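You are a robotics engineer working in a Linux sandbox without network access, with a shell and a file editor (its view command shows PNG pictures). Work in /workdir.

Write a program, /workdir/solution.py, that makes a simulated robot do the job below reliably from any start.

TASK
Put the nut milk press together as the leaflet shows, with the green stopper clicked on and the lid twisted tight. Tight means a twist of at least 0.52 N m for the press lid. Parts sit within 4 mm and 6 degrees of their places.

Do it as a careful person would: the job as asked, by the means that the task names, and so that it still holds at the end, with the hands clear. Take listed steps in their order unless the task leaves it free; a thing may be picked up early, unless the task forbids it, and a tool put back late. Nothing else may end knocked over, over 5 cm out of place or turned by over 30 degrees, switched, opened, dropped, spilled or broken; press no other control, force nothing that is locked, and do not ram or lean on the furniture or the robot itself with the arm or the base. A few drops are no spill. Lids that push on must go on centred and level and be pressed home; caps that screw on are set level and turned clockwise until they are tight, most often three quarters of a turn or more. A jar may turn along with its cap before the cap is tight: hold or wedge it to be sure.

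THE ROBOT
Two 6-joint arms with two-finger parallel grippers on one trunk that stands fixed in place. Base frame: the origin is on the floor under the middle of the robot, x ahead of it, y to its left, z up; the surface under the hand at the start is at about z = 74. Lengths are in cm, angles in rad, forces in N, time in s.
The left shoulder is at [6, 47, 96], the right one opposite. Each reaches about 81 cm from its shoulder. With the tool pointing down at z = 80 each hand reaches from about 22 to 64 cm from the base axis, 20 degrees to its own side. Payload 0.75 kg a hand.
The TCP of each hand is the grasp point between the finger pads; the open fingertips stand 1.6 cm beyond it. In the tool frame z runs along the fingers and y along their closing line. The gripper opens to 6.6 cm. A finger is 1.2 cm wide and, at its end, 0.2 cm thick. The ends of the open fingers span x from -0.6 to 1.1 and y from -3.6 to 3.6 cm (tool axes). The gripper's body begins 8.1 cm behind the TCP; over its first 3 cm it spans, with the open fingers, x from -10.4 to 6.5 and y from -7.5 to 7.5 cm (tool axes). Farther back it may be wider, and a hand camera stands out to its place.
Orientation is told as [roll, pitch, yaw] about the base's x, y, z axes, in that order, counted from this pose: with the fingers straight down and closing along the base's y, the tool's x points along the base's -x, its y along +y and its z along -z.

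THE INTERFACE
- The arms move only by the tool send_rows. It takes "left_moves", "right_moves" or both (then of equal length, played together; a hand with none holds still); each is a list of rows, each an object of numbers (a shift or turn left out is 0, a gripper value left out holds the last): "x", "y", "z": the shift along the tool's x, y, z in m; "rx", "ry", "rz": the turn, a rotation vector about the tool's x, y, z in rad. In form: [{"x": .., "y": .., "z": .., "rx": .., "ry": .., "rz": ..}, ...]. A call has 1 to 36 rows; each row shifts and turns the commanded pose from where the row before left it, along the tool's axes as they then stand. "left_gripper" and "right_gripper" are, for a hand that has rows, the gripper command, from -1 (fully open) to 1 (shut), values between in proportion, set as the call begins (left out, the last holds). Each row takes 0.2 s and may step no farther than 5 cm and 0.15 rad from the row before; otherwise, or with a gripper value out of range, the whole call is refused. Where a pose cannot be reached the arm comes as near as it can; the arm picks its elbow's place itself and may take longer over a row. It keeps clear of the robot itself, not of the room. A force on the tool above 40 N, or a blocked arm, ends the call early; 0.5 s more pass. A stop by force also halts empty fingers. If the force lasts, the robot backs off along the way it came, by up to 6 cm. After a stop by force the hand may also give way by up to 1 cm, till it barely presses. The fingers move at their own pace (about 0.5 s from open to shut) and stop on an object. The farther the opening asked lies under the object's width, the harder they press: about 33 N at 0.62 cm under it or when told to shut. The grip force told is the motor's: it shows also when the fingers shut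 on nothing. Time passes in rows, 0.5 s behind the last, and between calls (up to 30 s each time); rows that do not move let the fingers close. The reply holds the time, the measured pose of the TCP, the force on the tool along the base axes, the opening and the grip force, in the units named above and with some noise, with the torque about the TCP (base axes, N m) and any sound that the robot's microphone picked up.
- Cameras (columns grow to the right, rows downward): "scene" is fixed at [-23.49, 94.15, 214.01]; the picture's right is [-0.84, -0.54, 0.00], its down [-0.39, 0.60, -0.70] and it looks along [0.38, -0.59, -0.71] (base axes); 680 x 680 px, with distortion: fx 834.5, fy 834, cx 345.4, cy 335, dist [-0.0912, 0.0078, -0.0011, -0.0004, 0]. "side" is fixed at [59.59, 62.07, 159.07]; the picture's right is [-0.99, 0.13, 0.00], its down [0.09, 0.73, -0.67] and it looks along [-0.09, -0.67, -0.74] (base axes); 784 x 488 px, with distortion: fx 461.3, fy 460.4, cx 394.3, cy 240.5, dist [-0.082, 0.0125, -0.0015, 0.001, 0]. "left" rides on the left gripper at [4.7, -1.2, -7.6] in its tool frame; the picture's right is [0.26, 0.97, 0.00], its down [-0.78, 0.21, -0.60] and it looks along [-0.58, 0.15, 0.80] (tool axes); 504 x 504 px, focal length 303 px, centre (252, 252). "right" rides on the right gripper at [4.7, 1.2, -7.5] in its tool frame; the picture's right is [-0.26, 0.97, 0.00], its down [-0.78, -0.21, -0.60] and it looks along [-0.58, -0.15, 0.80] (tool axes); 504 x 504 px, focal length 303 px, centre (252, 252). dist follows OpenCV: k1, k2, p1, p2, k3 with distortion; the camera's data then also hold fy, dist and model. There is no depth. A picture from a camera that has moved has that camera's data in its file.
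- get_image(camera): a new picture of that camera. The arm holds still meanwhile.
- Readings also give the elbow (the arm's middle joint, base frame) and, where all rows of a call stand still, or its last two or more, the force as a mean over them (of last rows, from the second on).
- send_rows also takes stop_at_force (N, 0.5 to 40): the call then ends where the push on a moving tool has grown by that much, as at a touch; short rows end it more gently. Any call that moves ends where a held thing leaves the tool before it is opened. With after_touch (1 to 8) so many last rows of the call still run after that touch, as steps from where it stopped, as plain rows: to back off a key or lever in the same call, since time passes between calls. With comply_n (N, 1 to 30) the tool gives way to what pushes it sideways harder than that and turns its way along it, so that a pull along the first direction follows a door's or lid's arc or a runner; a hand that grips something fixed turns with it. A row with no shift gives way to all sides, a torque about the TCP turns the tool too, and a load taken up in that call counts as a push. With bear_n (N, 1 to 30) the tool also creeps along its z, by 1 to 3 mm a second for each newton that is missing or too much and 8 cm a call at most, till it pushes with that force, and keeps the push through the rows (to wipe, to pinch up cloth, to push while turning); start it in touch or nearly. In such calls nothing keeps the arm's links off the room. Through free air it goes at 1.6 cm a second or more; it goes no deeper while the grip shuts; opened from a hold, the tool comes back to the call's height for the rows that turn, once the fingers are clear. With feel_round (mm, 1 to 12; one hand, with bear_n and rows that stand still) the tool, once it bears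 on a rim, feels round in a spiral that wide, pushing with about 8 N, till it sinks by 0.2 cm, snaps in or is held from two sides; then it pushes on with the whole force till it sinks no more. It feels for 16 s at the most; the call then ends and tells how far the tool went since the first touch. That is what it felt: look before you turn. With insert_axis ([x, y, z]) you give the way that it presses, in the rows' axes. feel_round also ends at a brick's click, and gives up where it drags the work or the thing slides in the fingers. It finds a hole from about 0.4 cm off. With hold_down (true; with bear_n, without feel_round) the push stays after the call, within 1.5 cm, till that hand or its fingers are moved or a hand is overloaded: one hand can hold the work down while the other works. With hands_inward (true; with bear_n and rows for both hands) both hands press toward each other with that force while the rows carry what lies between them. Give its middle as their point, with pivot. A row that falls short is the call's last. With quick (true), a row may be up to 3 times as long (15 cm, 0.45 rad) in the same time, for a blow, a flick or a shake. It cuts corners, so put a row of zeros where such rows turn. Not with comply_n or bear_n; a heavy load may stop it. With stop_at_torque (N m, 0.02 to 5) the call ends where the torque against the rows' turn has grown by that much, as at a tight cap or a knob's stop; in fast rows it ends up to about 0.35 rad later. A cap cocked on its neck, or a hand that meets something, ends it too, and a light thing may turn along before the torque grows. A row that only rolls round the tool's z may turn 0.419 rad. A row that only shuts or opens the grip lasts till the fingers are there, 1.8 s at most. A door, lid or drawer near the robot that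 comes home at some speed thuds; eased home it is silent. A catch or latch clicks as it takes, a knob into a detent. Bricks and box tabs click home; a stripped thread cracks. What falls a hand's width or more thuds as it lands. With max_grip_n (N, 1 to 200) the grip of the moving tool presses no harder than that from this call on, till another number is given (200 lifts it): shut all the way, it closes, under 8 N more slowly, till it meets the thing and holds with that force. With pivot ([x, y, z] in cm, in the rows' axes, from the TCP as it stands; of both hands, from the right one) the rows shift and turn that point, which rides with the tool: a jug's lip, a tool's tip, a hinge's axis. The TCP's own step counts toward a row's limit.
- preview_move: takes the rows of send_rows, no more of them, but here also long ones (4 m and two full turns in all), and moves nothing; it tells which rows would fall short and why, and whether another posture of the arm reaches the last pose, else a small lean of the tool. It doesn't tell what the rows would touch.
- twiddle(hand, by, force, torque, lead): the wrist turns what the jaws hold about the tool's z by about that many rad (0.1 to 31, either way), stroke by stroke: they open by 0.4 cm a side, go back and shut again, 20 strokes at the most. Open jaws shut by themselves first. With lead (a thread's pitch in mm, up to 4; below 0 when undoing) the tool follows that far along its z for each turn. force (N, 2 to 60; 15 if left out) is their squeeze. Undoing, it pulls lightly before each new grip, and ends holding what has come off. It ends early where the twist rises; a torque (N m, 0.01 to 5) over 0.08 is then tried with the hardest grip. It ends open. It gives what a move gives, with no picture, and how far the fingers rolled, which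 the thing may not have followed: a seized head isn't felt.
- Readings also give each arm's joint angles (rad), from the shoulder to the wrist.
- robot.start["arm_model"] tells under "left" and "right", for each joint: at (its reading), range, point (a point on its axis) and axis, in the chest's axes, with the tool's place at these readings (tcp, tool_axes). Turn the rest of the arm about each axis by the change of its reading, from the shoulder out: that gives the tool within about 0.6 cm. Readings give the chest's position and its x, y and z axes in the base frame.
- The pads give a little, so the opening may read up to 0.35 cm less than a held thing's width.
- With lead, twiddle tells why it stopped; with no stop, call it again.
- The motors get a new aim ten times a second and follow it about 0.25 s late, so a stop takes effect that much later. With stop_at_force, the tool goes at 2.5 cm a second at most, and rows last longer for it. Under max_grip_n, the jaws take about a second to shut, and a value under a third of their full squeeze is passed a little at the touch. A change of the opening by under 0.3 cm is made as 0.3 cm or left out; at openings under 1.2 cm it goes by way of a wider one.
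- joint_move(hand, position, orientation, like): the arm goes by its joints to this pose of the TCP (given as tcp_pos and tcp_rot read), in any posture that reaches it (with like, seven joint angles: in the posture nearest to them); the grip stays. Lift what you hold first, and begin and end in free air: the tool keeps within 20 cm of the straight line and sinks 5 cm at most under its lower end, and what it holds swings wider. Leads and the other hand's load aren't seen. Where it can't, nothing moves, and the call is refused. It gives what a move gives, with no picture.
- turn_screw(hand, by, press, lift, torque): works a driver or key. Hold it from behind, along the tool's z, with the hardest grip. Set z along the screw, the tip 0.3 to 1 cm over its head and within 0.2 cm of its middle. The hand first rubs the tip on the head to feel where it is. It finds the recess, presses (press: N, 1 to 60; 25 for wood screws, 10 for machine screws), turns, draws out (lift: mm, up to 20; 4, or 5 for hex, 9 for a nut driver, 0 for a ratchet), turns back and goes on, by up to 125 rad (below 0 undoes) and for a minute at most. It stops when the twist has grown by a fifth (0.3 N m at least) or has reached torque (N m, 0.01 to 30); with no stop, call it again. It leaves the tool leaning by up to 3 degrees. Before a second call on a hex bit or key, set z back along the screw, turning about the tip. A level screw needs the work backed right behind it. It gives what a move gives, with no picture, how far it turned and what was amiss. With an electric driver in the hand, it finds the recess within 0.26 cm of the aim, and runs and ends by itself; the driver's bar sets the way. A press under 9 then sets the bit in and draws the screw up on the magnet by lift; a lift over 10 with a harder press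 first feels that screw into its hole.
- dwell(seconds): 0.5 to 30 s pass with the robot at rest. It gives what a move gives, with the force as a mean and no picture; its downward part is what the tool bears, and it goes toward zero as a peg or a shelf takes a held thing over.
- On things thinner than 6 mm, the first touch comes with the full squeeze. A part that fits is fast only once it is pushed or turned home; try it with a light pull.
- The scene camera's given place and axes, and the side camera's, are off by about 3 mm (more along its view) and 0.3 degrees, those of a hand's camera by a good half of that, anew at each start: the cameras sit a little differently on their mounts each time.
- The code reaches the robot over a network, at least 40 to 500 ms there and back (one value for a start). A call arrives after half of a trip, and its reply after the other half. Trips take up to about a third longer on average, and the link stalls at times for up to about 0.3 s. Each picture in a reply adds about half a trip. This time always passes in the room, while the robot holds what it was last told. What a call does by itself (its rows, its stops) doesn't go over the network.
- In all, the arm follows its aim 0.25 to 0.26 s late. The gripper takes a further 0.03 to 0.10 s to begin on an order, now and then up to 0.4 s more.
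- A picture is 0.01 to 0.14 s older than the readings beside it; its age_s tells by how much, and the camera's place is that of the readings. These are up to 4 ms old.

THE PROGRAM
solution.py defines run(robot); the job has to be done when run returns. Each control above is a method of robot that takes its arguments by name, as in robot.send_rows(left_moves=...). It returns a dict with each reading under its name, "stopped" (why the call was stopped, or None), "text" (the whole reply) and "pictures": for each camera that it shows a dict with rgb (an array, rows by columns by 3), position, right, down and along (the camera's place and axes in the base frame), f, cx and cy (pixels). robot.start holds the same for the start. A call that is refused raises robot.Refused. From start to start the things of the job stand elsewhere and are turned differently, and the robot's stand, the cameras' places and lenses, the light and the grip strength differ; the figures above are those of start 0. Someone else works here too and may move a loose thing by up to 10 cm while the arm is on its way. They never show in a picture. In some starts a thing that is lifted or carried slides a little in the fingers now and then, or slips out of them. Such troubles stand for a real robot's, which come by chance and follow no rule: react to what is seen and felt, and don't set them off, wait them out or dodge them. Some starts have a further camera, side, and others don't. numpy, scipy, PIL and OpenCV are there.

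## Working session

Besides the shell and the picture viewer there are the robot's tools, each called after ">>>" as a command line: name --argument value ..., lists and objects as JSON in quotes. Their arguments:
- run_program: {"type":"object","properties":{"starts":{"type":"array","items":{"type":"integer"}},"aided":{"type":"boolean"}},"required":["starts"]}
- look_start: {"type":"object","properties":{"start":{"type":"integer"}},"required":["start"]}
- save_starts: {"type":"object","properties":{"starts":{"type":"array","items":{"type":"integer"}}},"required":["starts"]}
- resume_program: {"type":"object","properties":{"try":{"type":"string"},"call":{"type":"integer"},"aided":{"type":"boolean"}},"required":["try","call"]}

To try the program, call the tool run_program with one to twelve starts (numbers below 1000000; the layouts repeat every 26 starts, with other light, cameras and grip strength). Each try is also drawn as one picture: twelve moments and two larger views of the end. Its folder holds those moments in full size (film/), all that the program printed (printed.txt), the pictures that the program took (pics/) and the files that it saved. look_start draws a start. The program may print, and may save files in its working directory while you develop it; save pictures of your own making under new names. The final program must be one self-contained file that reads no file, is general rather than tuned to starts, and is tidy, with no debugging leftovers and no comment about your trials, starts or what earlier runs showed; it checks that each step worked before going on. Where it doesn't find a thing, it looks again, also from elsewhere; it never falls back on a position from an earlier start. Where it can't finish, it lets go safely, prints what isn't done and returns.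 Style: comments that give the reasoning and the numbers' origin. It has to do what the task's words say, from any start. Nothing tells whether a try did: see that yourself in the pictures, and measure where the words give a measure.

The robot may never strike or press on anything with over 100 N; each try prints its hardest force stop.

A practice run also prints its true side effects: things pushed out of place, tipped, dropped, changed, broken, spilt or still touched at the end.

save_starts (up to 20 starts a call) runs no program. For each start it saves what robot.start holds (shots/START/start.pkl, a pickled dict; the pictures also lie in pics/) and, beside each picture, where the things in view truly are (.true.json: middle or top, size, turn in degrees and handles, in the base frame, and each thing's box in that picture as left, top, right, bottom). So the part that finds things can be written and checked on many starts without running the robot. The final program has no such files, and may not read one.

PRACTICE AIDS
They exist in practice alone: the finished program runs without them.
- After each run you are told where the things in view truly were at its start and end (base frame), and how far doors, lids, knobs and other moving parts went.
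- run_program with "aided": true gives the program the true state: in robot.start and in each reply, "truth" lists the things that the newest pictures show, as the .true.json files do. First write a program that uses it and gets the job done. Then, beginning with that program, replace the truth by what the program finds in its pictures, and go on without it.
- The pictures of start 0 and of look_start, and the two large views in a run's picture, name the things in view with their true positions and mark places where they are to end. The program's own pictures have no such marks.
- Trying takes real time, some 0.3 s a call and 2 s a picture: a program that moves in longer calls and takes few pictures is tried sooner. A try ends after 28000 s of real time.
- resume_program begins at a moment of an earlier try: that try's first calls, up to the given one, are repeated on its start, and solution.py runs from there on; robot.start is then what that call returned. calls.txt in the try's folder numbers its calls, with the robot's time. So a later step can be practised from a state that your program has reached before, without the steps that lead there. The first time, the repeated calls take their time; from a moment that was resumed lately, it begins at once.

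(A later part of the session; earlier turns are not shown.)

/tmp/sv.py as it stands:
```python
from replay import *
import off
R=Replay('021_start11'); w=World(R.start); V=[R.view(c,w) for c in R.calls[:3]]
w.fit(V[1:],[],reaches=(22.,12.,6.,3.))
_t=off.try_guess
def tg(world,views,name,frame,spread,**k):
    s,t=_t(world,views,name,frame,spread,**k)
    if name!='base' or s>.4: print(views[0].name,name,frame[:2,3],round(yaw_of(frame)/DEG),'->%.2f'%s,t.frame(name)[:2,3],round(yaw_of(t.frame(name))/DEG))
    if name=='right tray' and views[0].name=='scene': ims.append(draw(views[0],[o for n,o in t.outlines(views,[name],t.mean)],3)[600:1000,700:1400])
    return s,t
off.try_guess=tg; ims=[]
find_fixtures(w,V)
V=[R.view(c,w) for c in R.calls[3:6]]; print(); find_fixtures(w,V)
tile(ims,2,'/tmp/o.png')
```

```bash
cd /workdir; cat src/30_vision.py; cat dev/rec.py; cat tools/env.sh; cat tools/sv.py; cat tools/sum.sh tools/sq.sh tools/sub.py; ls tools
```

```text
# ---------------------------------------------------------------------------
# Pictures: predicted edges and where they really lie
# ---------------------------------------------------------------------------

TABLE_Z = 74.0

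# Colours of well-lit upward faces, as the hand cameras show them.
COLOURS = {
    "table": (172, 182, 168), "blue": (120, 148, 176), "plate": (58, 55, 54),
    "red": (160, 50, 42), "black": (44, 43, 44), "steel": (165, 162, 155),
    "white": (205, 203, 198), "grey": (64, 66, 68), "green": (35, 115, 62),
    "orange": (190, 130, 48), "mesh": (118, 130, 145), "sieve": (72, 66, 64),
    "brown": (72, 50, 42), "clear": (134, 128, 119), "shaded": (150, 146, 140),
    "soot": (24, 22, 22),
}
CLEAR_OPACITY = 0.25     # share of the background that one face of clear plastic hides
PROFILE = np.arange(-5.75, 6, 0.5)     # pixels across an edge at which it is predicted
LENS_BLUR = 1.0          # pixels


def tones(rgb):
    """Log brightness and two log colour ratios: steps in them ignore exposure and cast.

    The offset keeps the grain of dark pixels down. Colour counts double, since
    shadows change it less than they change brightness.
    """
    mix = np.array([[0.33, 0.34, 0.33], [1.0, 0.0, -1.0], [-0.6, 1.2, -0.6]], np.float32)
    return np.log(np.asarray(rgb, np.float32) + 25) @ mix.T


@functools.lru_cache(maxsize=256)
def enclosing_ball(shape):
    low, high = shape.bounds()
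    return (low + high) / 2, norm(high - low) / 2


def trace(bodies, eye, rays):
    """Along each ray: the first opaque face's colour and distance, and the haze before it."""
    with np.errstate(all="ignore"):
        depth = np.where(rays[:, 2] < 0, (TABLE_Z - 1 - eye[2]) / rays[:, 2], np.inf)
    colour = np.tile(np.array(COLOURS["table"], float), (len(rays), 1))
    veils = []
    for shapes, frame in bodies:
        origin, local = (eye - frame[:3, 3]) @ frame[:3, :3], rays @ frame[:3, :3]
        for shape in shapes:
            middle, radius = enclosing_ball(shape)
            middle = middle - origin
            reach = middle @ middle - radius ** 2
            near = np.flatnonzero(local @ middle > (math.sqrt(reach) if reach > 0 else -np.inf))
            if not len(near):
                continue
            t, upward, facing = shape.hits(origin, local[near])
            light = 0.58 + np.where(upward > 0, 0.34, 0.1) * upward + 0.1 * facing
            if shape.material == "clear":
                veils.append((near, t, 0.4 + 0.6 * light))
                continue
            first = np.arange(len(near)), t.argmin(axis=1)
            front = t[first] < depth[near]
            depth[near[front]] = t[first][front]
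            colour[near[front]] = np.outer(light[first][front], COLOURS[shape.material])
    haze = np.zeros_like(colour)
    for near, t, light in veils:
        front = t < depth[near, None]
        count = front.sum(axis=1)
        through = ((1 - CLEAR_OPACITY) ** count)[:, None]
        own = np.outer((light * front).sum(axis=1) / np.maximum(count, 1), COLOURS["clear"])
        colour[near], haze[near] = through * colour[near], through * haze[near] + (1 - through) * own
    return colour, depth, haze


class View:
    """One picture with its lens. Points are given in the camera's axes."""

    def __init__(self, name, picture):
        self.name = name
        self.rgb = np.asarray(picture["rgb"])
        self.size = np.array(self.rgb.shape[1::-1])
        self.focal = np.array([picture["f"], picture.get("fy", picture["f"])], float)
        self.middle = np.array([picture["cx"], picture["cy"]], float) - 0.5
        self.dist = np.array(picture.get("dist", np.zeros(5)), float)
        u, _, v = np.linalg.svd(np.c_[picture["right"], picture["down"], picture["along"]])
        self.told = pose(picture["position"], u @ v)
        self.tones = tones(cv2.GaussianBlur(self.rgb.astype(np.float32), (0, 0), 0.6))
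        self.free = np.full(self.rgb.shape[:2], np.inf, np.float32)     # depth up to the robot
        self.slopes = {}

    def pixels(self, points):
        ahead = np.maximum(points[..., 2], 0.05)
        x, y = np.clip(points[..., 0] / ahead, -50, 50), np.clip(points[..., 1] / ahead, -50, 50)
        if self.dist.any():
            k1, k2, p1, p2, k3 = self.dist
            rr = np.minimum(x * x + y * y, 2.0)
            scale = 1 + rr * (k1 + rr * (k2 + rr * k3))
            x, y = (x * scale + 2 * p1 * x * y + p2 * (rr + 2 * x * x),
                    y * scale + p1 * (rr + 2 * y * y) + 2 * p2 * x * y)
        return np.stack([x, y], axis=-1) * self.focal + self.middle

    def rays(self, pixels):
        flat = ((pixels - self.middle) / self.focal).reshape(-1, 1, 2)
        if self.dist.any() and len(flat):
            flat = cv2.undistortPoints(flat, np.eye(3), self.dist)
        return unit(np.c_[flat[:, 0], np.ones(len(flat))])

    def mask(self, camera, robot):
        """Note where the robot's own bodies are in the way, with a margin of a few pixels."""
        rows, columns = np.mgrid[1:self.size[1]:3, 1:self.size[0]:3]
        rays = self.rays(np.stack([columns, rows], axis=-1))
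        distance = trace(robot, camera[:3, 3], rays @ camera[:3, :3].T)[1]
        depth = (distance * rays[:, 2]).reshape(rows.shape).astype(np.float32)
        self.free = cv2.resize(cv2.erode(depth, np.ones((3, 3))), tuple(map(int, self.size)),
                               interpolation=cv2.INTER_NEAREST)

    def shows(self, points, margin=0.0):
        """Which points fall inside the picture and no more than margin behind the robot."""
        pixels = self.pixels(points)
        inside = (points[..., 2] > 1) & np.all((pixels > 4) & (pixels < self.size - 5), axis=-1)
        column, row = np.moveaxis(np.clip(np.rint(pixels), 0, self.size - 1).astype(int), -1, 0)
        return inside & (points[..., 2] < self.free[row, column] + margin)

    def sample(self, image, pixels):
        return cv2.remap(image, pixels.astype(np.float32), None, cv2.INTER_LINEAR,
                         borderMode=cv2.BORDER_REPLICATE)

    def gradients(self, blur):
        """Tone gradients along columns and rows, scaled so that any distinct edge counts 1."""
        blur = round(2 * blur) / 2
        if blur not in self.slopes:
            down, right = np.gradient(cv2.GaussianBlur(self.tones, (0, 0), blur), axis=(0, 1))
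            size = np.sqrt((down ** 2 + right ** 2).sum(axis=2))
            nearby = cv2.dilate(size, np.ones((2 * round(blur) + 1,) * 2))
            scale = np.hypot(nearby, 0.035 / blur)[..., None]
            self.slopes[blur] = right / scale, down / scale
        return self.slopes[blur]


class Outline:
    """The visible edge points of one body in one view, each with its expected look."""

    def __init__(self, view, camera, body, bodies, spacing_px=5.0, margin=0.0, placed=True):
        shapes, frame = body
        self.view, self.to_camera = view, inverse(camera) @ frame
        eye = apply(inverse(frame), camera[:3, 3])
        spacing = spacing_px * max(norm(eye), 12.0) / view.focal[0]
        found = [edge for shape in shapes if shape.sharp for edge in shape.edges(eye, spacing)]
        points, tangents = (np.vstack(part) for part in zip(*found))
        keep = view.shows(apply(self.to_camera, points), margin)
        bodies = bodies if keep.any() else []
        offsets = apply(frame, points[keep]) - camera[:3, 3]
        keep[keep] = trace(bodies, camera[:3, 3], unit(offsets))[1] > norm(offsets, axis=1) - 0.5
        points, tangents = points[keep], tangents[keep]
        pixels = view.pixels(apply(self.to_camera, points))
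        along = unit(view.pixels(apply(self.to_camera, points + 0.01 * tangents)) - pixels)
        normals = along[:, ::-1] * [1, -1]
        across = pixels[:, None] + PROFILE[:, None] * normals[:, None]
        colour, _, haze = trace(bodies, camera[:3, 3], view.rays(across) @ camera[:3, :3].T)
        colour, haze = (each.reshape(len(points), len(PROFILE), 3) for each in (colour, haze))
        if placed and haze.any():
            # Clear plastic darkens a lit ground but brightens a shaded one, so the picture is asked.
            ground = (view.sample(view.rgb, across) - haze).sum(axis=(1, 2)) / colour.sum(axis=(1, 2))
            colour = colour * np.where(haze.any(axis=(1, 2)), np.clip(ground, 0.2, 2), 1)[:, None, None]
        colour = colour + haze
        steps = np.diff(tones(colour), axis=1)
        # A point speaks for its body only where its own step is the main one nearby.
        own = norm(steps[:, len(PROFILE) // 2 - 1], axis=1)
        keep = (own > 0.02) & (own > 0.6 * norm(steps, axis=2).max(axis=1, initial=0))
        blurred = tones(gaussian_filter1d(colour[keep], 2 * LENS_BLUR, axis=1, mode="nearest"))
        self.points, self.tangents = points[keep], tangents[keep]
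        self.pixels, self.normals = pixels[keep], normals[keep]
        self.looks = np.diff(blurred, axis=1)[:, 3:-3]
        # Faint creases depend on where the light comes from, so they count for less.
        self.weights = np.clip(own[keep] / 0.5, 0.3, 1.0)

    def __len__(self):
        return len(self.points)

    def likeness(self, reach):
        """Shifts across the edges, and how well the picture matches there (-1 to 1)."""
        width = self.looks.shape[1]
        shifts = np.arange(-reach, reach + 0.25, 0.5)
        across = np.arange(len(shifts) + width) * 0.5 - reach - width / 4
        spots = self.pixels[:, None] + across[:, None] * self.normals[:, None]
        along = self.normals[:, None, ::-1] * [1, -1]
        seen = np.diff(sum(self.view.sample(self.view.tones, spots + k * along)
                           for k in (-1.5, 0, 1.5)) / 3, axis=1)
        windows = np.lib.stride_tricks.sliding_window_view(seen, width, axis=1)
        taper = np.hanning(width + 4)[2:-2]
        product = np.einsum("nsck,nkc,k->ns", windows, self.looks, taper, optimize=True)
        energy = np.einsum("nsck,k->ns", windows ** 2, taper)
        expected = np.einsum("nkc,k->n", self.looks ** 2, taper)[:, None]
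        # An edge much fainter than predicted, or lost in the grain, matches poorly.
        return shifts, product / np.sqrt(expected * (energy + 0.04 * expected + 2e-5))

    def matches(self, reach):
        """For each point the best shift within reach, favouring near ones, and its quality."""
        shifts, score = self.likeness(reach + 0.5)
        before, middle, after = score[:, :-2], score[:, 1:-1], score[:, 2:]
        peaks = np.where((middle >= before) & (middle >= after), middle, 0)
        best = np.arange(len(score)), (peaks * (1 - 0.3 * (shifts[1:-1] / reach) ** 2)).argmax(axis=1)
        bend = np.minimum(before[best] - 2 * middle[best] + after[best], -1e-6)
        fraction = np.clip((before[best] - after[best]) / (2 * bend), -1, 1)
        return shifts[1:-1][best[1]] + 0.5 * fraction, peaks[best]

    def support(self):
        """The weight of the points that have their edge right where it is predicted."""
        shift, quality = self.matches(2.5)
        return self.weights @ ((quality > 0.6) & (abs(shift) < 1.3))

    def sensitivity(self):
        """How far each point moves across its edge as the body is nudged in the camera's axes."""
        here = apply(self.to_camera, self.points)
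        moved = self.view.pixels(here[:, None] + 1e-3 * np.eye(3)) - self.pixels[:, None]
        pull = np.einsum("nkc,nc->nk", moved, self.normals) / 1e-3
        return np.c_[pull, np.cross(here - self.to_camera[:3, 3], pull)]

    def rough_scores(self, placings, blur, most=60):
        """For many poses of the body in the camera's axes: matched and visible weight."""
        some = np.unique(np.linspace(0, len(self) - 1, most).astype(int))
        turns = placings[:, :3, :3].transpose(0, 2, 1)
        points = self.points[some] @ turns + placings[:, None, :3, 3]
        pixels = self.view.pixels(points)
        along = unit(self.view.pixels(points + 0.01 * self.tangents[some] @ turns) - pixels)
        steps = np.einsum("nkc,k->nc", self.looks[some], np.hanning(self.looks.shape[1]) ** 2)
        right, down = (np.einsum("knc,nc->kn", self.view.sample(slope, pixels), unit(steps))
                       for slope in self.view.gradients(blur))
        match = np.maximum(right * along[..., 1] - down * along[..., 0], 0) ** 3
        weight = self.view.shows(points) * self.weights[some] * len(self) / len(some)
        return (match * weight).sum(axis=1), weight.sum(axis=1)
# ---- development only: recorder, tracing, checkpoints
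import pickle, time, traceback, os, sys, json
np.set_printoptions(suppress=True, linewidth=200, precision=2)
NM={'milk cup':'milk cup','pulp cup':'pulp cup','press bowl':'bowl','wiper cage':'cage','cone strainer':'strainer','auger':'auger','pusher':'pusher','spout stopper':'stopper','press lid':'lid','milk press motor base':'base'}
CFG=json.load(open('/workdir/dev/cfg.json'))
_print=print; _trace=open('trace.txt','w')
def print(*a,**k): _print(*a,**k,file=_trace,flush=True)
class Rec:
    def __init__(s,robot): s.r=robot; s.start=robot.start; s.Refused=robot.Refused; s.n=0; s.log=[]; s.truth={}; s.t=0; s.keys=set(robot.start); s.spent=0
    def __getattr__(s,k):
        def f(**a):
            t=time.time(); r=getattr(s.r,k)(**a); s.n+=1; s.spent+=time.time()-t
            s.log.append((k,a,{x:y for x,y in r.items() if x!='pictures'})); s.t=r.get('time',s.t)
            if k=='get_image':
                for t in r.get('truth',[]):
                    if t['name'] in NM: s.truth[NM[t['name']]]=t
            odd=[f'{x}: {r[x]}'.replace('; the commanded pose is now the measured one','').replace('tool went since the first touch','went').replace('and bears again, or is held from two sides','')[:130] for x in r if x not in s.keys and 'joints allow' not in x and 'mean force' not in x and 'so far' not in x and k!='get_image']
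            if odd or r['stopped']: print(f'   !! call {s.n}',odd or r['stopped'])
            return r
        return f
def centre(w,n): return apply(w.frame(n),[0,0,top_of(n)/2])
def terr(w,n):
    t=REC.truth.get(n)
    if t is None or n not in w.anchors: return ''
    f=w.frame(n); return f"{n}: err {centre(w,n)-t['centre']} tilt {tilt_of(f)/DEG:.1f}/{t['tilt']}"+(f" yaw {yaw_of(f)/DEG:.1f}/{t['yaw']}" if n in('bowl','cage') else '')
def wstate(w): return copy.deepcopy({k:v for k,v in w.__dict__.items() if k!='arms'})
def traced(cls,name,after=None,before=None):
    f=getattr(cls,name)
    def g(self,*a,**k):
        if before: before(self,*a,**k)
        r=f(self,*a,**k)
        if after: after(self,r,*a,**k)
        return r
    setattr(cls,name,g)
LOOKS=[]; STATE={}
_vi=View.__init__
def _vinit(s,name,p): _vi(s,name,p); s.call=REC.n; s.meta={k:v for k,v in p.items() if k!='rgb'}
View.__init__=_vinit
def _b(s,*a,**k): STATE['w']=wstate(s.world)
def _a(kind):
    def f(s,r,views,name,*a,**k):
        w=s.world; LOOKS.append(dict(kind=kind,call=REC.n,views=[(v.name,v.call,v.meta) for v in views],name=name,args=a,kw=k,before=STATE['w'],after=wstate(w),truth=copy.deepcopy(REC.truth),result=r))
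        print(f'  [{REC.n} t{REC.t:.0f} L{len(LOOKS)-1}] {kind} {name} {float(r):.2f}',terr(w,name),'|',terr(w,PARTS[name].parent) if len(views)>1 and kind=='refine' and name in PARTS else '')
    return f
traced(Eyes,'measure',_a('refine'),_b); traced(Eyes,'search',_a('search'),_b)
def _s(s,r,hand,tool,point=PAD,within=0.1): print(f'    [{REC.n}] settle x{REC.n-STATE["n"]}',apply(s.world.tool(hand),point)-apply(tool,point))
traced(Drive,'settle',_s,lambda s,*a,**k:STATE.update(n=REC.n))
traced(Drive,'grip',lambda s,r,hand,o,*a,**k: o==0 and print(f'    [{REC.n}] grip {hand} {s.world.openings[hand]:.2f} F',s.reply[hand+'_gripper_force']))
traced(Drive,'lower',lambda s,r,hand,tool: print(f'    [{REC.n}] lower',(s.world.tool(hand)-tool)[:3,3],s.reply[hand+'_force'],'h %.2f'%(s.world.frame(s.world.held_by(hand))[2,3]-seat_of(s.world,s.world.held_by(hand))[2,3]) if s.world.held_by(hand) else ''))
traced(Drive,'feel_home',lambda s,r,hand: print(f'    [{REC.n}] feel',(s.world.frame('stopper')-seat_of(s.world,'stopper'))[:3,3]))
traced(Drive,'exert',lambda s,r,hand,n,tw=None: print(f'    [{REC.n}] exert {n}',s.reply[hand+'_force'],*(((s.world.frame('stopper')-seat_of(s.world,'stopper'))[:3,3],s.reply['left_force'][2],s.reply['left_tcp_pos'][2]) if tw is None else (round(tw,2),s.reply[hand+'_torque'],'yaw %.1f'%(s.reply[hand+'_tcp_rot'][2]/DEG)))))
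traced(Drive,'follow',lambda s,r,hand,path,down=0,twist=None,**k: twist is not None and (twist>.25 or s.reply[hand+'_torque'][2]>.25) and print(f'    [{REC.n}] twist x{len(path)}',s.reply[hand+'_torque'],s.reply[hand+'_force'],'yaw %.1f'%(s.reply[hand+'_tcp_rot'][2]/DEG)))
traced(Job,'inspect',lambda s,r,name: print('  SEAT',name,r,(s.world.frame(name)-seat_of(s.world,name))[:3,3],'true',REC.truth.get(name,{}).get('centre')))
traced(Job,'plan_strokes',lambda s,r,lid: print('  strokes',r[0],np.array(r[1:])/DEG))
_pd=plan_delivery
def plan_delivery(w,name,*a,**k):
    c,last=_pd(w,name,*a,**k); print(f' plan {name}: {c.hand} cost {c.cost:.1f} lean {math.acos(-c.grip[2,2])/DEG:.0f} last {last}'); return c,last
def _ck(s,name):
    print(f'== {name} call {REC.n} t {REC.t:.0f} cpu {time.process_time():.0f}')
    pickle.dump(dict(start=REC.start,world=wstate(s.world),drive={k:v for k,v in s.drive.__dict__.items() if k not in('robot','world')},job={k:v for k,v in s.__dict__.items() if k not in('world','drive','eyes','robot','hands')},truth=REC.truth,n=REC.n),open(f'ck_{name.replace(" ","")}.pkl','wb'))
    if name==CFG.get('until'): raise KeyboardInterrupt
traced(Job,'fit',None,_ck)
def run(robot):
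    global REC
    REC=Rec(robot); ck=None; t0=time.time()
    if robot.start.get('time',1)>0:
        ck=pickle.load(open(CFG['resume'],'rb')); REC.start=ck['start']; REC.keys=set(REC.start); REC.truth=ck['truth']; REC.n=ck['n']
    job=Job(REC)
    if ck: job.world.__dict__.update(ck['world']); job.drive.__dict__.update(ck['drive']); job.__dict__.update(ck['job'])
    job.done+=CFG.get('skip',[])
    if CFG.get('noside') and int(robot.start['left_tcp_pos'][0]*100)%2: job.world.fixed_cameras=['scene']; print('NOSIDE')
    try: ck or job.survey(); job.assemble(); job.withdraw(); print('DONE',len(job.done)); _print('done',len(job.done))
    except BaseException: print(traceback.format_exc()); _print(traceback.format_exc().splitlines()[-1])
    print(f'end call {REC.n} t {REC.t:.0f} cpu {time.process_time():.0f} wall {time.time()-t0:.0f} in calls {REC.spent:.0f}')
    pickle.dump(dict(start=REC.start,log=REC.log,looks=LOOKS),open('log.pkl','wb'))
export OMP_NUM_THREADS=1 OPENBLAS_NUM_THREADS=1 PYTHONPATH=$PYTHONPATH:/workdir/tools PYTHONDONTWRITEBYTECODE=1
from replay import *
for run in sorted(glob.glob('runs/%s'%sys.argv[1])):
    R=Replay(run[5:]); w=World(R.start); n=next(i for i,c in enumerate(R.calls) if R.D['log'][c-1][1]['camera']=='right')+1
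    V=[R.view(c,w) for c in R.calls[:n]]; own=V[-2:]; fixed=V[:1]
    w.fit(own,[],reaches=(22.,12.,6.,3.))
    w0=w.fork(); find_fixtures(w0,fixed,fixed); s0=w0.supports(fixed,list(w0.anchors))
    find_fixtures(w,fixed,own)
    g=World(R.start); g.__dict__.update(copy.deepcopy(R.D['looks'][-1]['after']))
    err=[difference(inverse(w.frame('base'))@w.tool(h),inverse(g.frame('base'))@g.tool(h,joints=w.joints[h])) for h in HANDS]
    print(run[5:],np.array(list(s0.values())),*[np.array(list(w.supports([v],list(w.anchors)).values())) for v in own],*['%.1fcm %.1fd'%(norm(e[:3]),norm(e[3:])/DEG) for e in err],flush=True)
#!/bin/bash
for d in runs/$1_*; do echo "# $d $(grep -h '^end' $d/trace.txt | cut -d' ' -f2-7)"; grep -hE "NOSIDE|Fitting|!!|twist x|Drawing" $d/trace.txt | grep -v "it sank\|snap\|click" | sed -E 's/.*twist x[0-9]* \[[^]]*, ([-0-9.]*)\].*/T\1/; s/the (left|right) arm.s move ended early//; s/; the comm.*//; s/  +/ /g' | cut -c1-${W:-110} | tr '\n' ' ' | cut -c1-900; echo; done
#!/bin/bash
sed 's/  */ /g; s/, / /g; s/\([ [-]\)0\./\1./g; s/ t[0-9]* L/ L/; s/refine //; s/ [a-z ]*: err//g; s/the commanded.*//' | cut -c1-${W:-120}
def sub(f,a,b):
    f=f if '/' in f else __import__('glob').glob('/workdir/src/'+f+'*.py')[0]
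    s=open(f).read(); assert s.count(a)==1,(f,s.count(a),a); open(f,'w').write(s.replace(a,b))
ba.py
brief.sh
build.sh
calls.py
common.py
crops.py
dims.py
edgestat.py
env.sh
explib.py
inhand.py
last.sh
lid.sh
lidcalls.py
looks.py
mont.py
moves.py
off.py
replay.py
slides.py
slips.py
sq.sh
sub.py
sum.sh
sv.py
tune.py
undefined.py
vs.py
```

```bash
cd /workdir; ls runs/021_start11; head -60 runs/021_start11/trace.txt | cut -c1-220
```

```text
calls.txt
ck_milkcup.pkl
ck_pulpcup.pkl
film
film.png
log.pkl
pics
printed.txt
solution.py
trace.txt
NOSIDE
  [14 t23 L0] search strainer 1.00 strainer: err [-1.14 -1.06 -0.01] tilt 0.0/0 | 
  [14 t23 L1] search cage 1.00 cage: err [-0.46 -0.51 -0.01] tilt 0.0/0 yaw -92.9/-92.0 | 
  [14 t23 L2] search pulp cup 1.00 pulp cup: err [-0.23 -0.44 -0.  ] tilt 0.0/0 | 
  [14 t23 L3] search stopper 1.00 stopper: err [-0.52 -0.55 -0.01] tilt 0.0/0 | 
  [14 t23 L4] search pusher 1.00 pusher: err [-1.6  -0.65 -0.01] tilt 0.0/0 | 
  [14 t23 L5] search auger 1.00 auger: err [-1.37 -1.38  0.05] tilt 0.0/0 | 
  [14 t23 L6] search milk cup 0.00  | 
  [14 t23 L7] search bowl 1.00 bowl: err [-0.37 -0.64 -0.01] tilt 0.0/0 yaw -92.7/-92.0 | 
  [14 t23 L8] search lid 1.00 lid: err [-1.01 -0.62  0.03] tilt 0.1/0 | 
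== pulp cup call 14 t 23 cpu 26
 plan pulp cup: left cost 0.5 lean 10 last True
  [17 t45 L9] refine pulp cup 0.69 pulp cup: err [-0.2  -0.33  0.  ] tilt 0.0/0 | 
  [20 t48 L10] refine pulp cup 0.44 pulp cup: err [-0.15 -0.32  0.01] tilt 0.1/0 | 
    [21] settle x1 [-0.06  0.08 -0.13]
    [22] settle x1 [-0.03  0.13  0.03]
    [23] grip left 5.56 F 31.1
  [25 t56 L11] refine pulp cup 0.64 pulp cup: err [-0.34 -0.34  0.05] tilt 0.4/0 | 
  [29 t65 L12] refine pulp cup 0.40 pulp cup: err [-0.7  -0.64  0.04] tilt 2.2/0 | base: err [-0.78 -0.65  0.01] tilt 0.0/0
    [30] settle x1 [ 0.07  0.11 -0.08]
  [32 t70 L13] refine pulp cup 0.37 pulp cup: err [-0.65 -0.65  0.01] tilt 0.5/2 | base: err [-0.77 -0.64  0.01] tilt 0.0/0
    [34] settle x2 [ 0.01  0.   -0.  ]
    [35] lower [-0.02  0.04  0.07] [0.4, -0.1, 3.8] h 0.07
  [41 t83 L14] refine pulp cup 0.51 pulp cup: err [-0.71 -0.59  0.  ] tilt 0.2/0 | base: err [-0.78 -0.67  0.  ] tilt 0.0/0
  SEAT pulp cup True [ 0.01  0.07 -0.02] true [55.6, 18.4, 79.2]
== milk cup call 41 t 83 cpu 32
  [45 t91 L15] search milk cup 0.00  | 
  [49 t99 L16] search milk cup 0.00  | 
  [52 t103 L17] search milk cup 0.00  | 
  [56 t110 L18] search milk cup 0.00  | 
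   !! call 58 ["left hand out of reach, approached as far as the arm can: row 9 (row 9: the arm would meet the robot's body; short by 0.8 cm and 0"]
Fitting the milk cup: the left arm's move ended early (out of reach).
  [70 t132 L19] search milk cup 0.00  | 
  [74 t140 L20] search milk cup 0.00  | 
  [77 t145 L21] search milk cup 0.00  | 
  [81 t152 L22] search milk cup 1.00 milk cup: err [-1.07 -0.81 -0.01] tilt 0.0/0 | 
 plan milk cup: right cost 1.9 lean 30 last True
  [84 t160 L23] refine milk cup 0.14 milk cup: err [-1.07 -0.81 -0.01] tilt 0.0/0 | 
  [85 t160 L24] search milk cup 1.00 milk cup: err [-0.9  -0.45  0.01] tilt 0.0/0 | 
  [88 t165 L25] refine milk cup 0.58 milk cup: err [-0.97 -0.79  0.01] tilt 0.0/0 | 
    [89] settle x1 [-0.05  0.03  0.02]
    [90] settle x1 [0.05 0.03 0.06]
    [91] grip right 5.56 F 31.1
  [93 t173 L26] refine milk cup 0.67 milk cup: err [-1.01 -0.82  0.01] tilt 0.3/0 | 
  [97 t184 L27] refine milk cup 0.41 milk cup: err [-0.34 -0.59  1.58] tilt 0.5/2 | base: err [-0.53 -0.5   0.01] tilt 0.0/0
    [98] settle x1 [0.07 0.15 0.07]
  [100 t188 L28] refine milk cup 0.40 milk cup: err [-0.36 -0.56  1.63] tilt 0.3/2 | base: err [-0.52 -0.49  0.01] tilt 0.0/0
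    [106] settle x6 [0.3  0.19 0.59]
    [107] lower [0.26 0.17 1.25] [-3.8, -4.9, 25.5] h 1.25
    [108] lower [0.29 0.21 1.4 ] [-4.1, -4.7, 27.0] h 1.11
  [112 t212 L29] refine milk cup 0.40 milk cup: err [-0.42 -0.47  1.45] tilt 3.7/3 | base: err [-0.52 -0.48  0.01] tilt 0.0/0
    [113] settle x1 [-0.04  0.16 -0.08]
  [115 t216 L30] refine milk cup 0.39 milk cup: err [-0.36 -0.42  1.42] tilt 0.0/1 | base: err [-0.51 -0.48  0.01] tilt 0.0/0
    [121] settle x6 [0.1  0.06 0.42]
    [122] lower [0.18 0.14 1.2 ] [-7.3, -7.7, 24.0] h 1.20
    [123] lower [0.27 0.29 1.37] [-3.6, -3.2, 24.5] h 1.07
  [127 t241 L31] refine milk cup 0.42 milk cup: err [-0.33 -0.34  1.44] tilt 0.6/1 | base: err [-0.51 -0.48  0.01] tilt 0.0/0
    [128] settle x1 [-0.05  0.01 -0.11]
  [130 t245 L32] refine milk cup 0.40 milk cup: err [-0.37 -0.38  1.43] tilt 0.1/1 | base: err [-0.51 -0.48  0.02] tilt 0.0/0
    [136] settle x6 [0.15 0.14 0.3 ]
```

```bash
cd /workdir; . tools/env.sh; cat tools/replay.py; time python3 tools/sv.py '021*'
```

```text
from looks import *
class Replay:
    """Gives a run's pictures back in order, each with the readings of its time."""
    class Refused(Exception): pass
    def __init__(s,run): s.D=loadrun(run); s.start=s.D['start']; s.calls=sorted(s.D['files'])
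    def view(s,c,w=None):
        f=s.D['files'][c]; k,a,r=s.D['log'][c-1]; m=json.load(open(f[:-4]+'.json'))
        v=View(a['camera'],dict(m,rgb=cv2.imread(f)[...,::-1])); v.truth=r.get('truth')
        if w:
            last=[e[2] for e in s.D['log'][:c] if e[0]=='send_rows']
            if last: w.note(last[-1])
            w.mask(v)
        return v
021_start1 [0.77 0.74 0.46] [0.79 0.63] [0.43] 0.3cm 0.1d 0.6cm 0.8d
021_start10 [0.75 0.71] [0.77 0.69] [0.05] 0.6cm 0.6d 0.3cm 3.0d
021_start11 [0.75 0.69] [0.85 0.66] [0.   0.01] 0.2cm 0.4d 1.5cm 7.6d
021_start12 [0.78 0.61 0.46] [0.72 0.59] [0.71 0.48] 0.4cm 0.1d 0.7cm 1.5d
021_start13 [0.72 0.42 0.6 ] [0.58 0.6 ] [0.62 0.46] 0.4cm 0.7d 0.3cm 0.1d
021_start14 [0.82 0.74 0.61] [0.76 0.5 ] [0.22 0.52] 0.5cm 0.7d 0.3cm 0.2d
021_start15 [0.75 0.5  0.51] [0.71 0.77] [0.6  0.45] 0.3cm 0.4d 0.1cm 0.5d
021_start9 [0.79 0.45] [0.68 0.62] [0.77 0.48] 0.4cm 1.1d 0.3cm 0.2d
real	0m43.466s
user	0m42.302s
sys	0m0.792s
```

```bash
cd /workdir; . tools/env.sh; cat tools/looks.py | head -60; ls runs/021_start11/pics | head -20; time python3 tools/sv.py '019*'
```

```text
from off import *
import os
def loadrun(run):
    run=sorted(glob.glob('/workdir/runs/'+run+'*'))[0]; D=pickle.load(open(run+'/log.pkl','rb')); D['dir']=run
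    calls=[i for i,e in enumerate(D['log'],1) if e[0]=='get_image']; files=sorted(f for f in glob.glob(run+'/pics/*.png') if not os.path.basename(f).startswith('000'))
    first=int(open(run+'/trace.txt').read().split('end call ')[1].split()[0])-len(D['log']); D['files']={c+first:f for c,f in zip(calls[::-1],sorted(files,key=lambda f:-int(os.path.basename(f).split('_')[0])))}; return D
def getlook(D,i,when='after'):
    L=D['looks'][i]; w=World(D['start']); w.__dict__.update(copy.deepcopy(L[when])); V=[]
    for n,c,meta in L['views']:
        f=D['files'][c]
        v=View(n,dict(meta,rgb=cv2.imread(f)[...,::-1])); w.mask(v); V.append(v)
    return w,V,L
if __name__=='__main__':
    D=loadrun(sys.argv[1]); ims=[]; sc=float(os.environ.get('SC',1))
    for i in sys.argv[2:]:
        w,V,L=getlook(D,int(i.rstrip('b')),'before' if i.endswith('b') else 'after')
        for v in V: ims.append(draw(v,[] if os.environ.get('RAW') else [o for n,o in w.outlines([v],[*w.anchors,*HANDS],w.mean)],sc))
    tile(ims,min(len(ims),int(os.environ.get('COLS',3))),'/tmp/o.png')
000_left.json
000_left.png
000_right.json
000_right.png
000_scene.json
000_scene.png
000_side.json
000_side.png
004_scene.json
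004_scene.png
005_left.json
005_left.png
006_right.json
006_right.png
010_scene.json
010_scene.png
011_left.json
011_left.png
012_right.json
012_right.png
019_start1 [0.76 0.78 0.47] [0.83 0.47] [0.02] 0.6cm 0.4d 1.4cm 3.5d
019_start2 [0.8  0.49] [0.64 0.62] [0.8  0.45] 0.4cm 0.2d 0.4cm 0.8d
019_start3 [0.82 0.66 0.44] [0.81 0.57] [0.43] 0.2cm 0.2d 0.3cm 0.3d
019_start4 [0.83 0.64 0.57] [0.78 0.63] [0.64 0.46] 0.4cm 0.8d 0.3cm 0.1d
019_start5 [0.77 0.63] [0.79 0.6 ] [0.46] 0.5cm 0.6d 1.0cm 4.0d
019_start6 [0.81 0.62 0.54] [0.28 0.57] [0.78 0.47] 0.4cm 0.5d 0.3cm 0.6d
019_start7 [0.77 0.69 0.41] [0.67 0.65] [0.75 0.52] 0.6cm 0.3d 0.2cm 0.2d
019_start8 [0.77 0.68 0.49] [0.71] [0.87 0.43] 0.5cm 0.4d 0.3cm 0.4d
real	0m43.784s
user	0m43.177s
sys	0m0.722s
```

```bash
cd /workdir; . tools/env.sh; python3 - <<'E'
import cv2, numpy as np
r='runs/021_start11/pics/'
a=cv2.imread(r+'004_scene.png'); a=cv2.resize(a,(504,504))
ims=[a,cv2.imread(r+'005_left.png'),cv2.imread(r+'006_right.png')]
b=cv2.resize(cv2.imread(r+'010_scene.png'),(504,504))
ims2=[b,cv2.imread(r+'011_left.png'),cv2.imread(r+'012_right.png')]
cv2.imwrite('/tmp/o.png',np.vstack([np.hstack(ims),np.hstack(ims2)]))
E
```

```text
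(no output)
```

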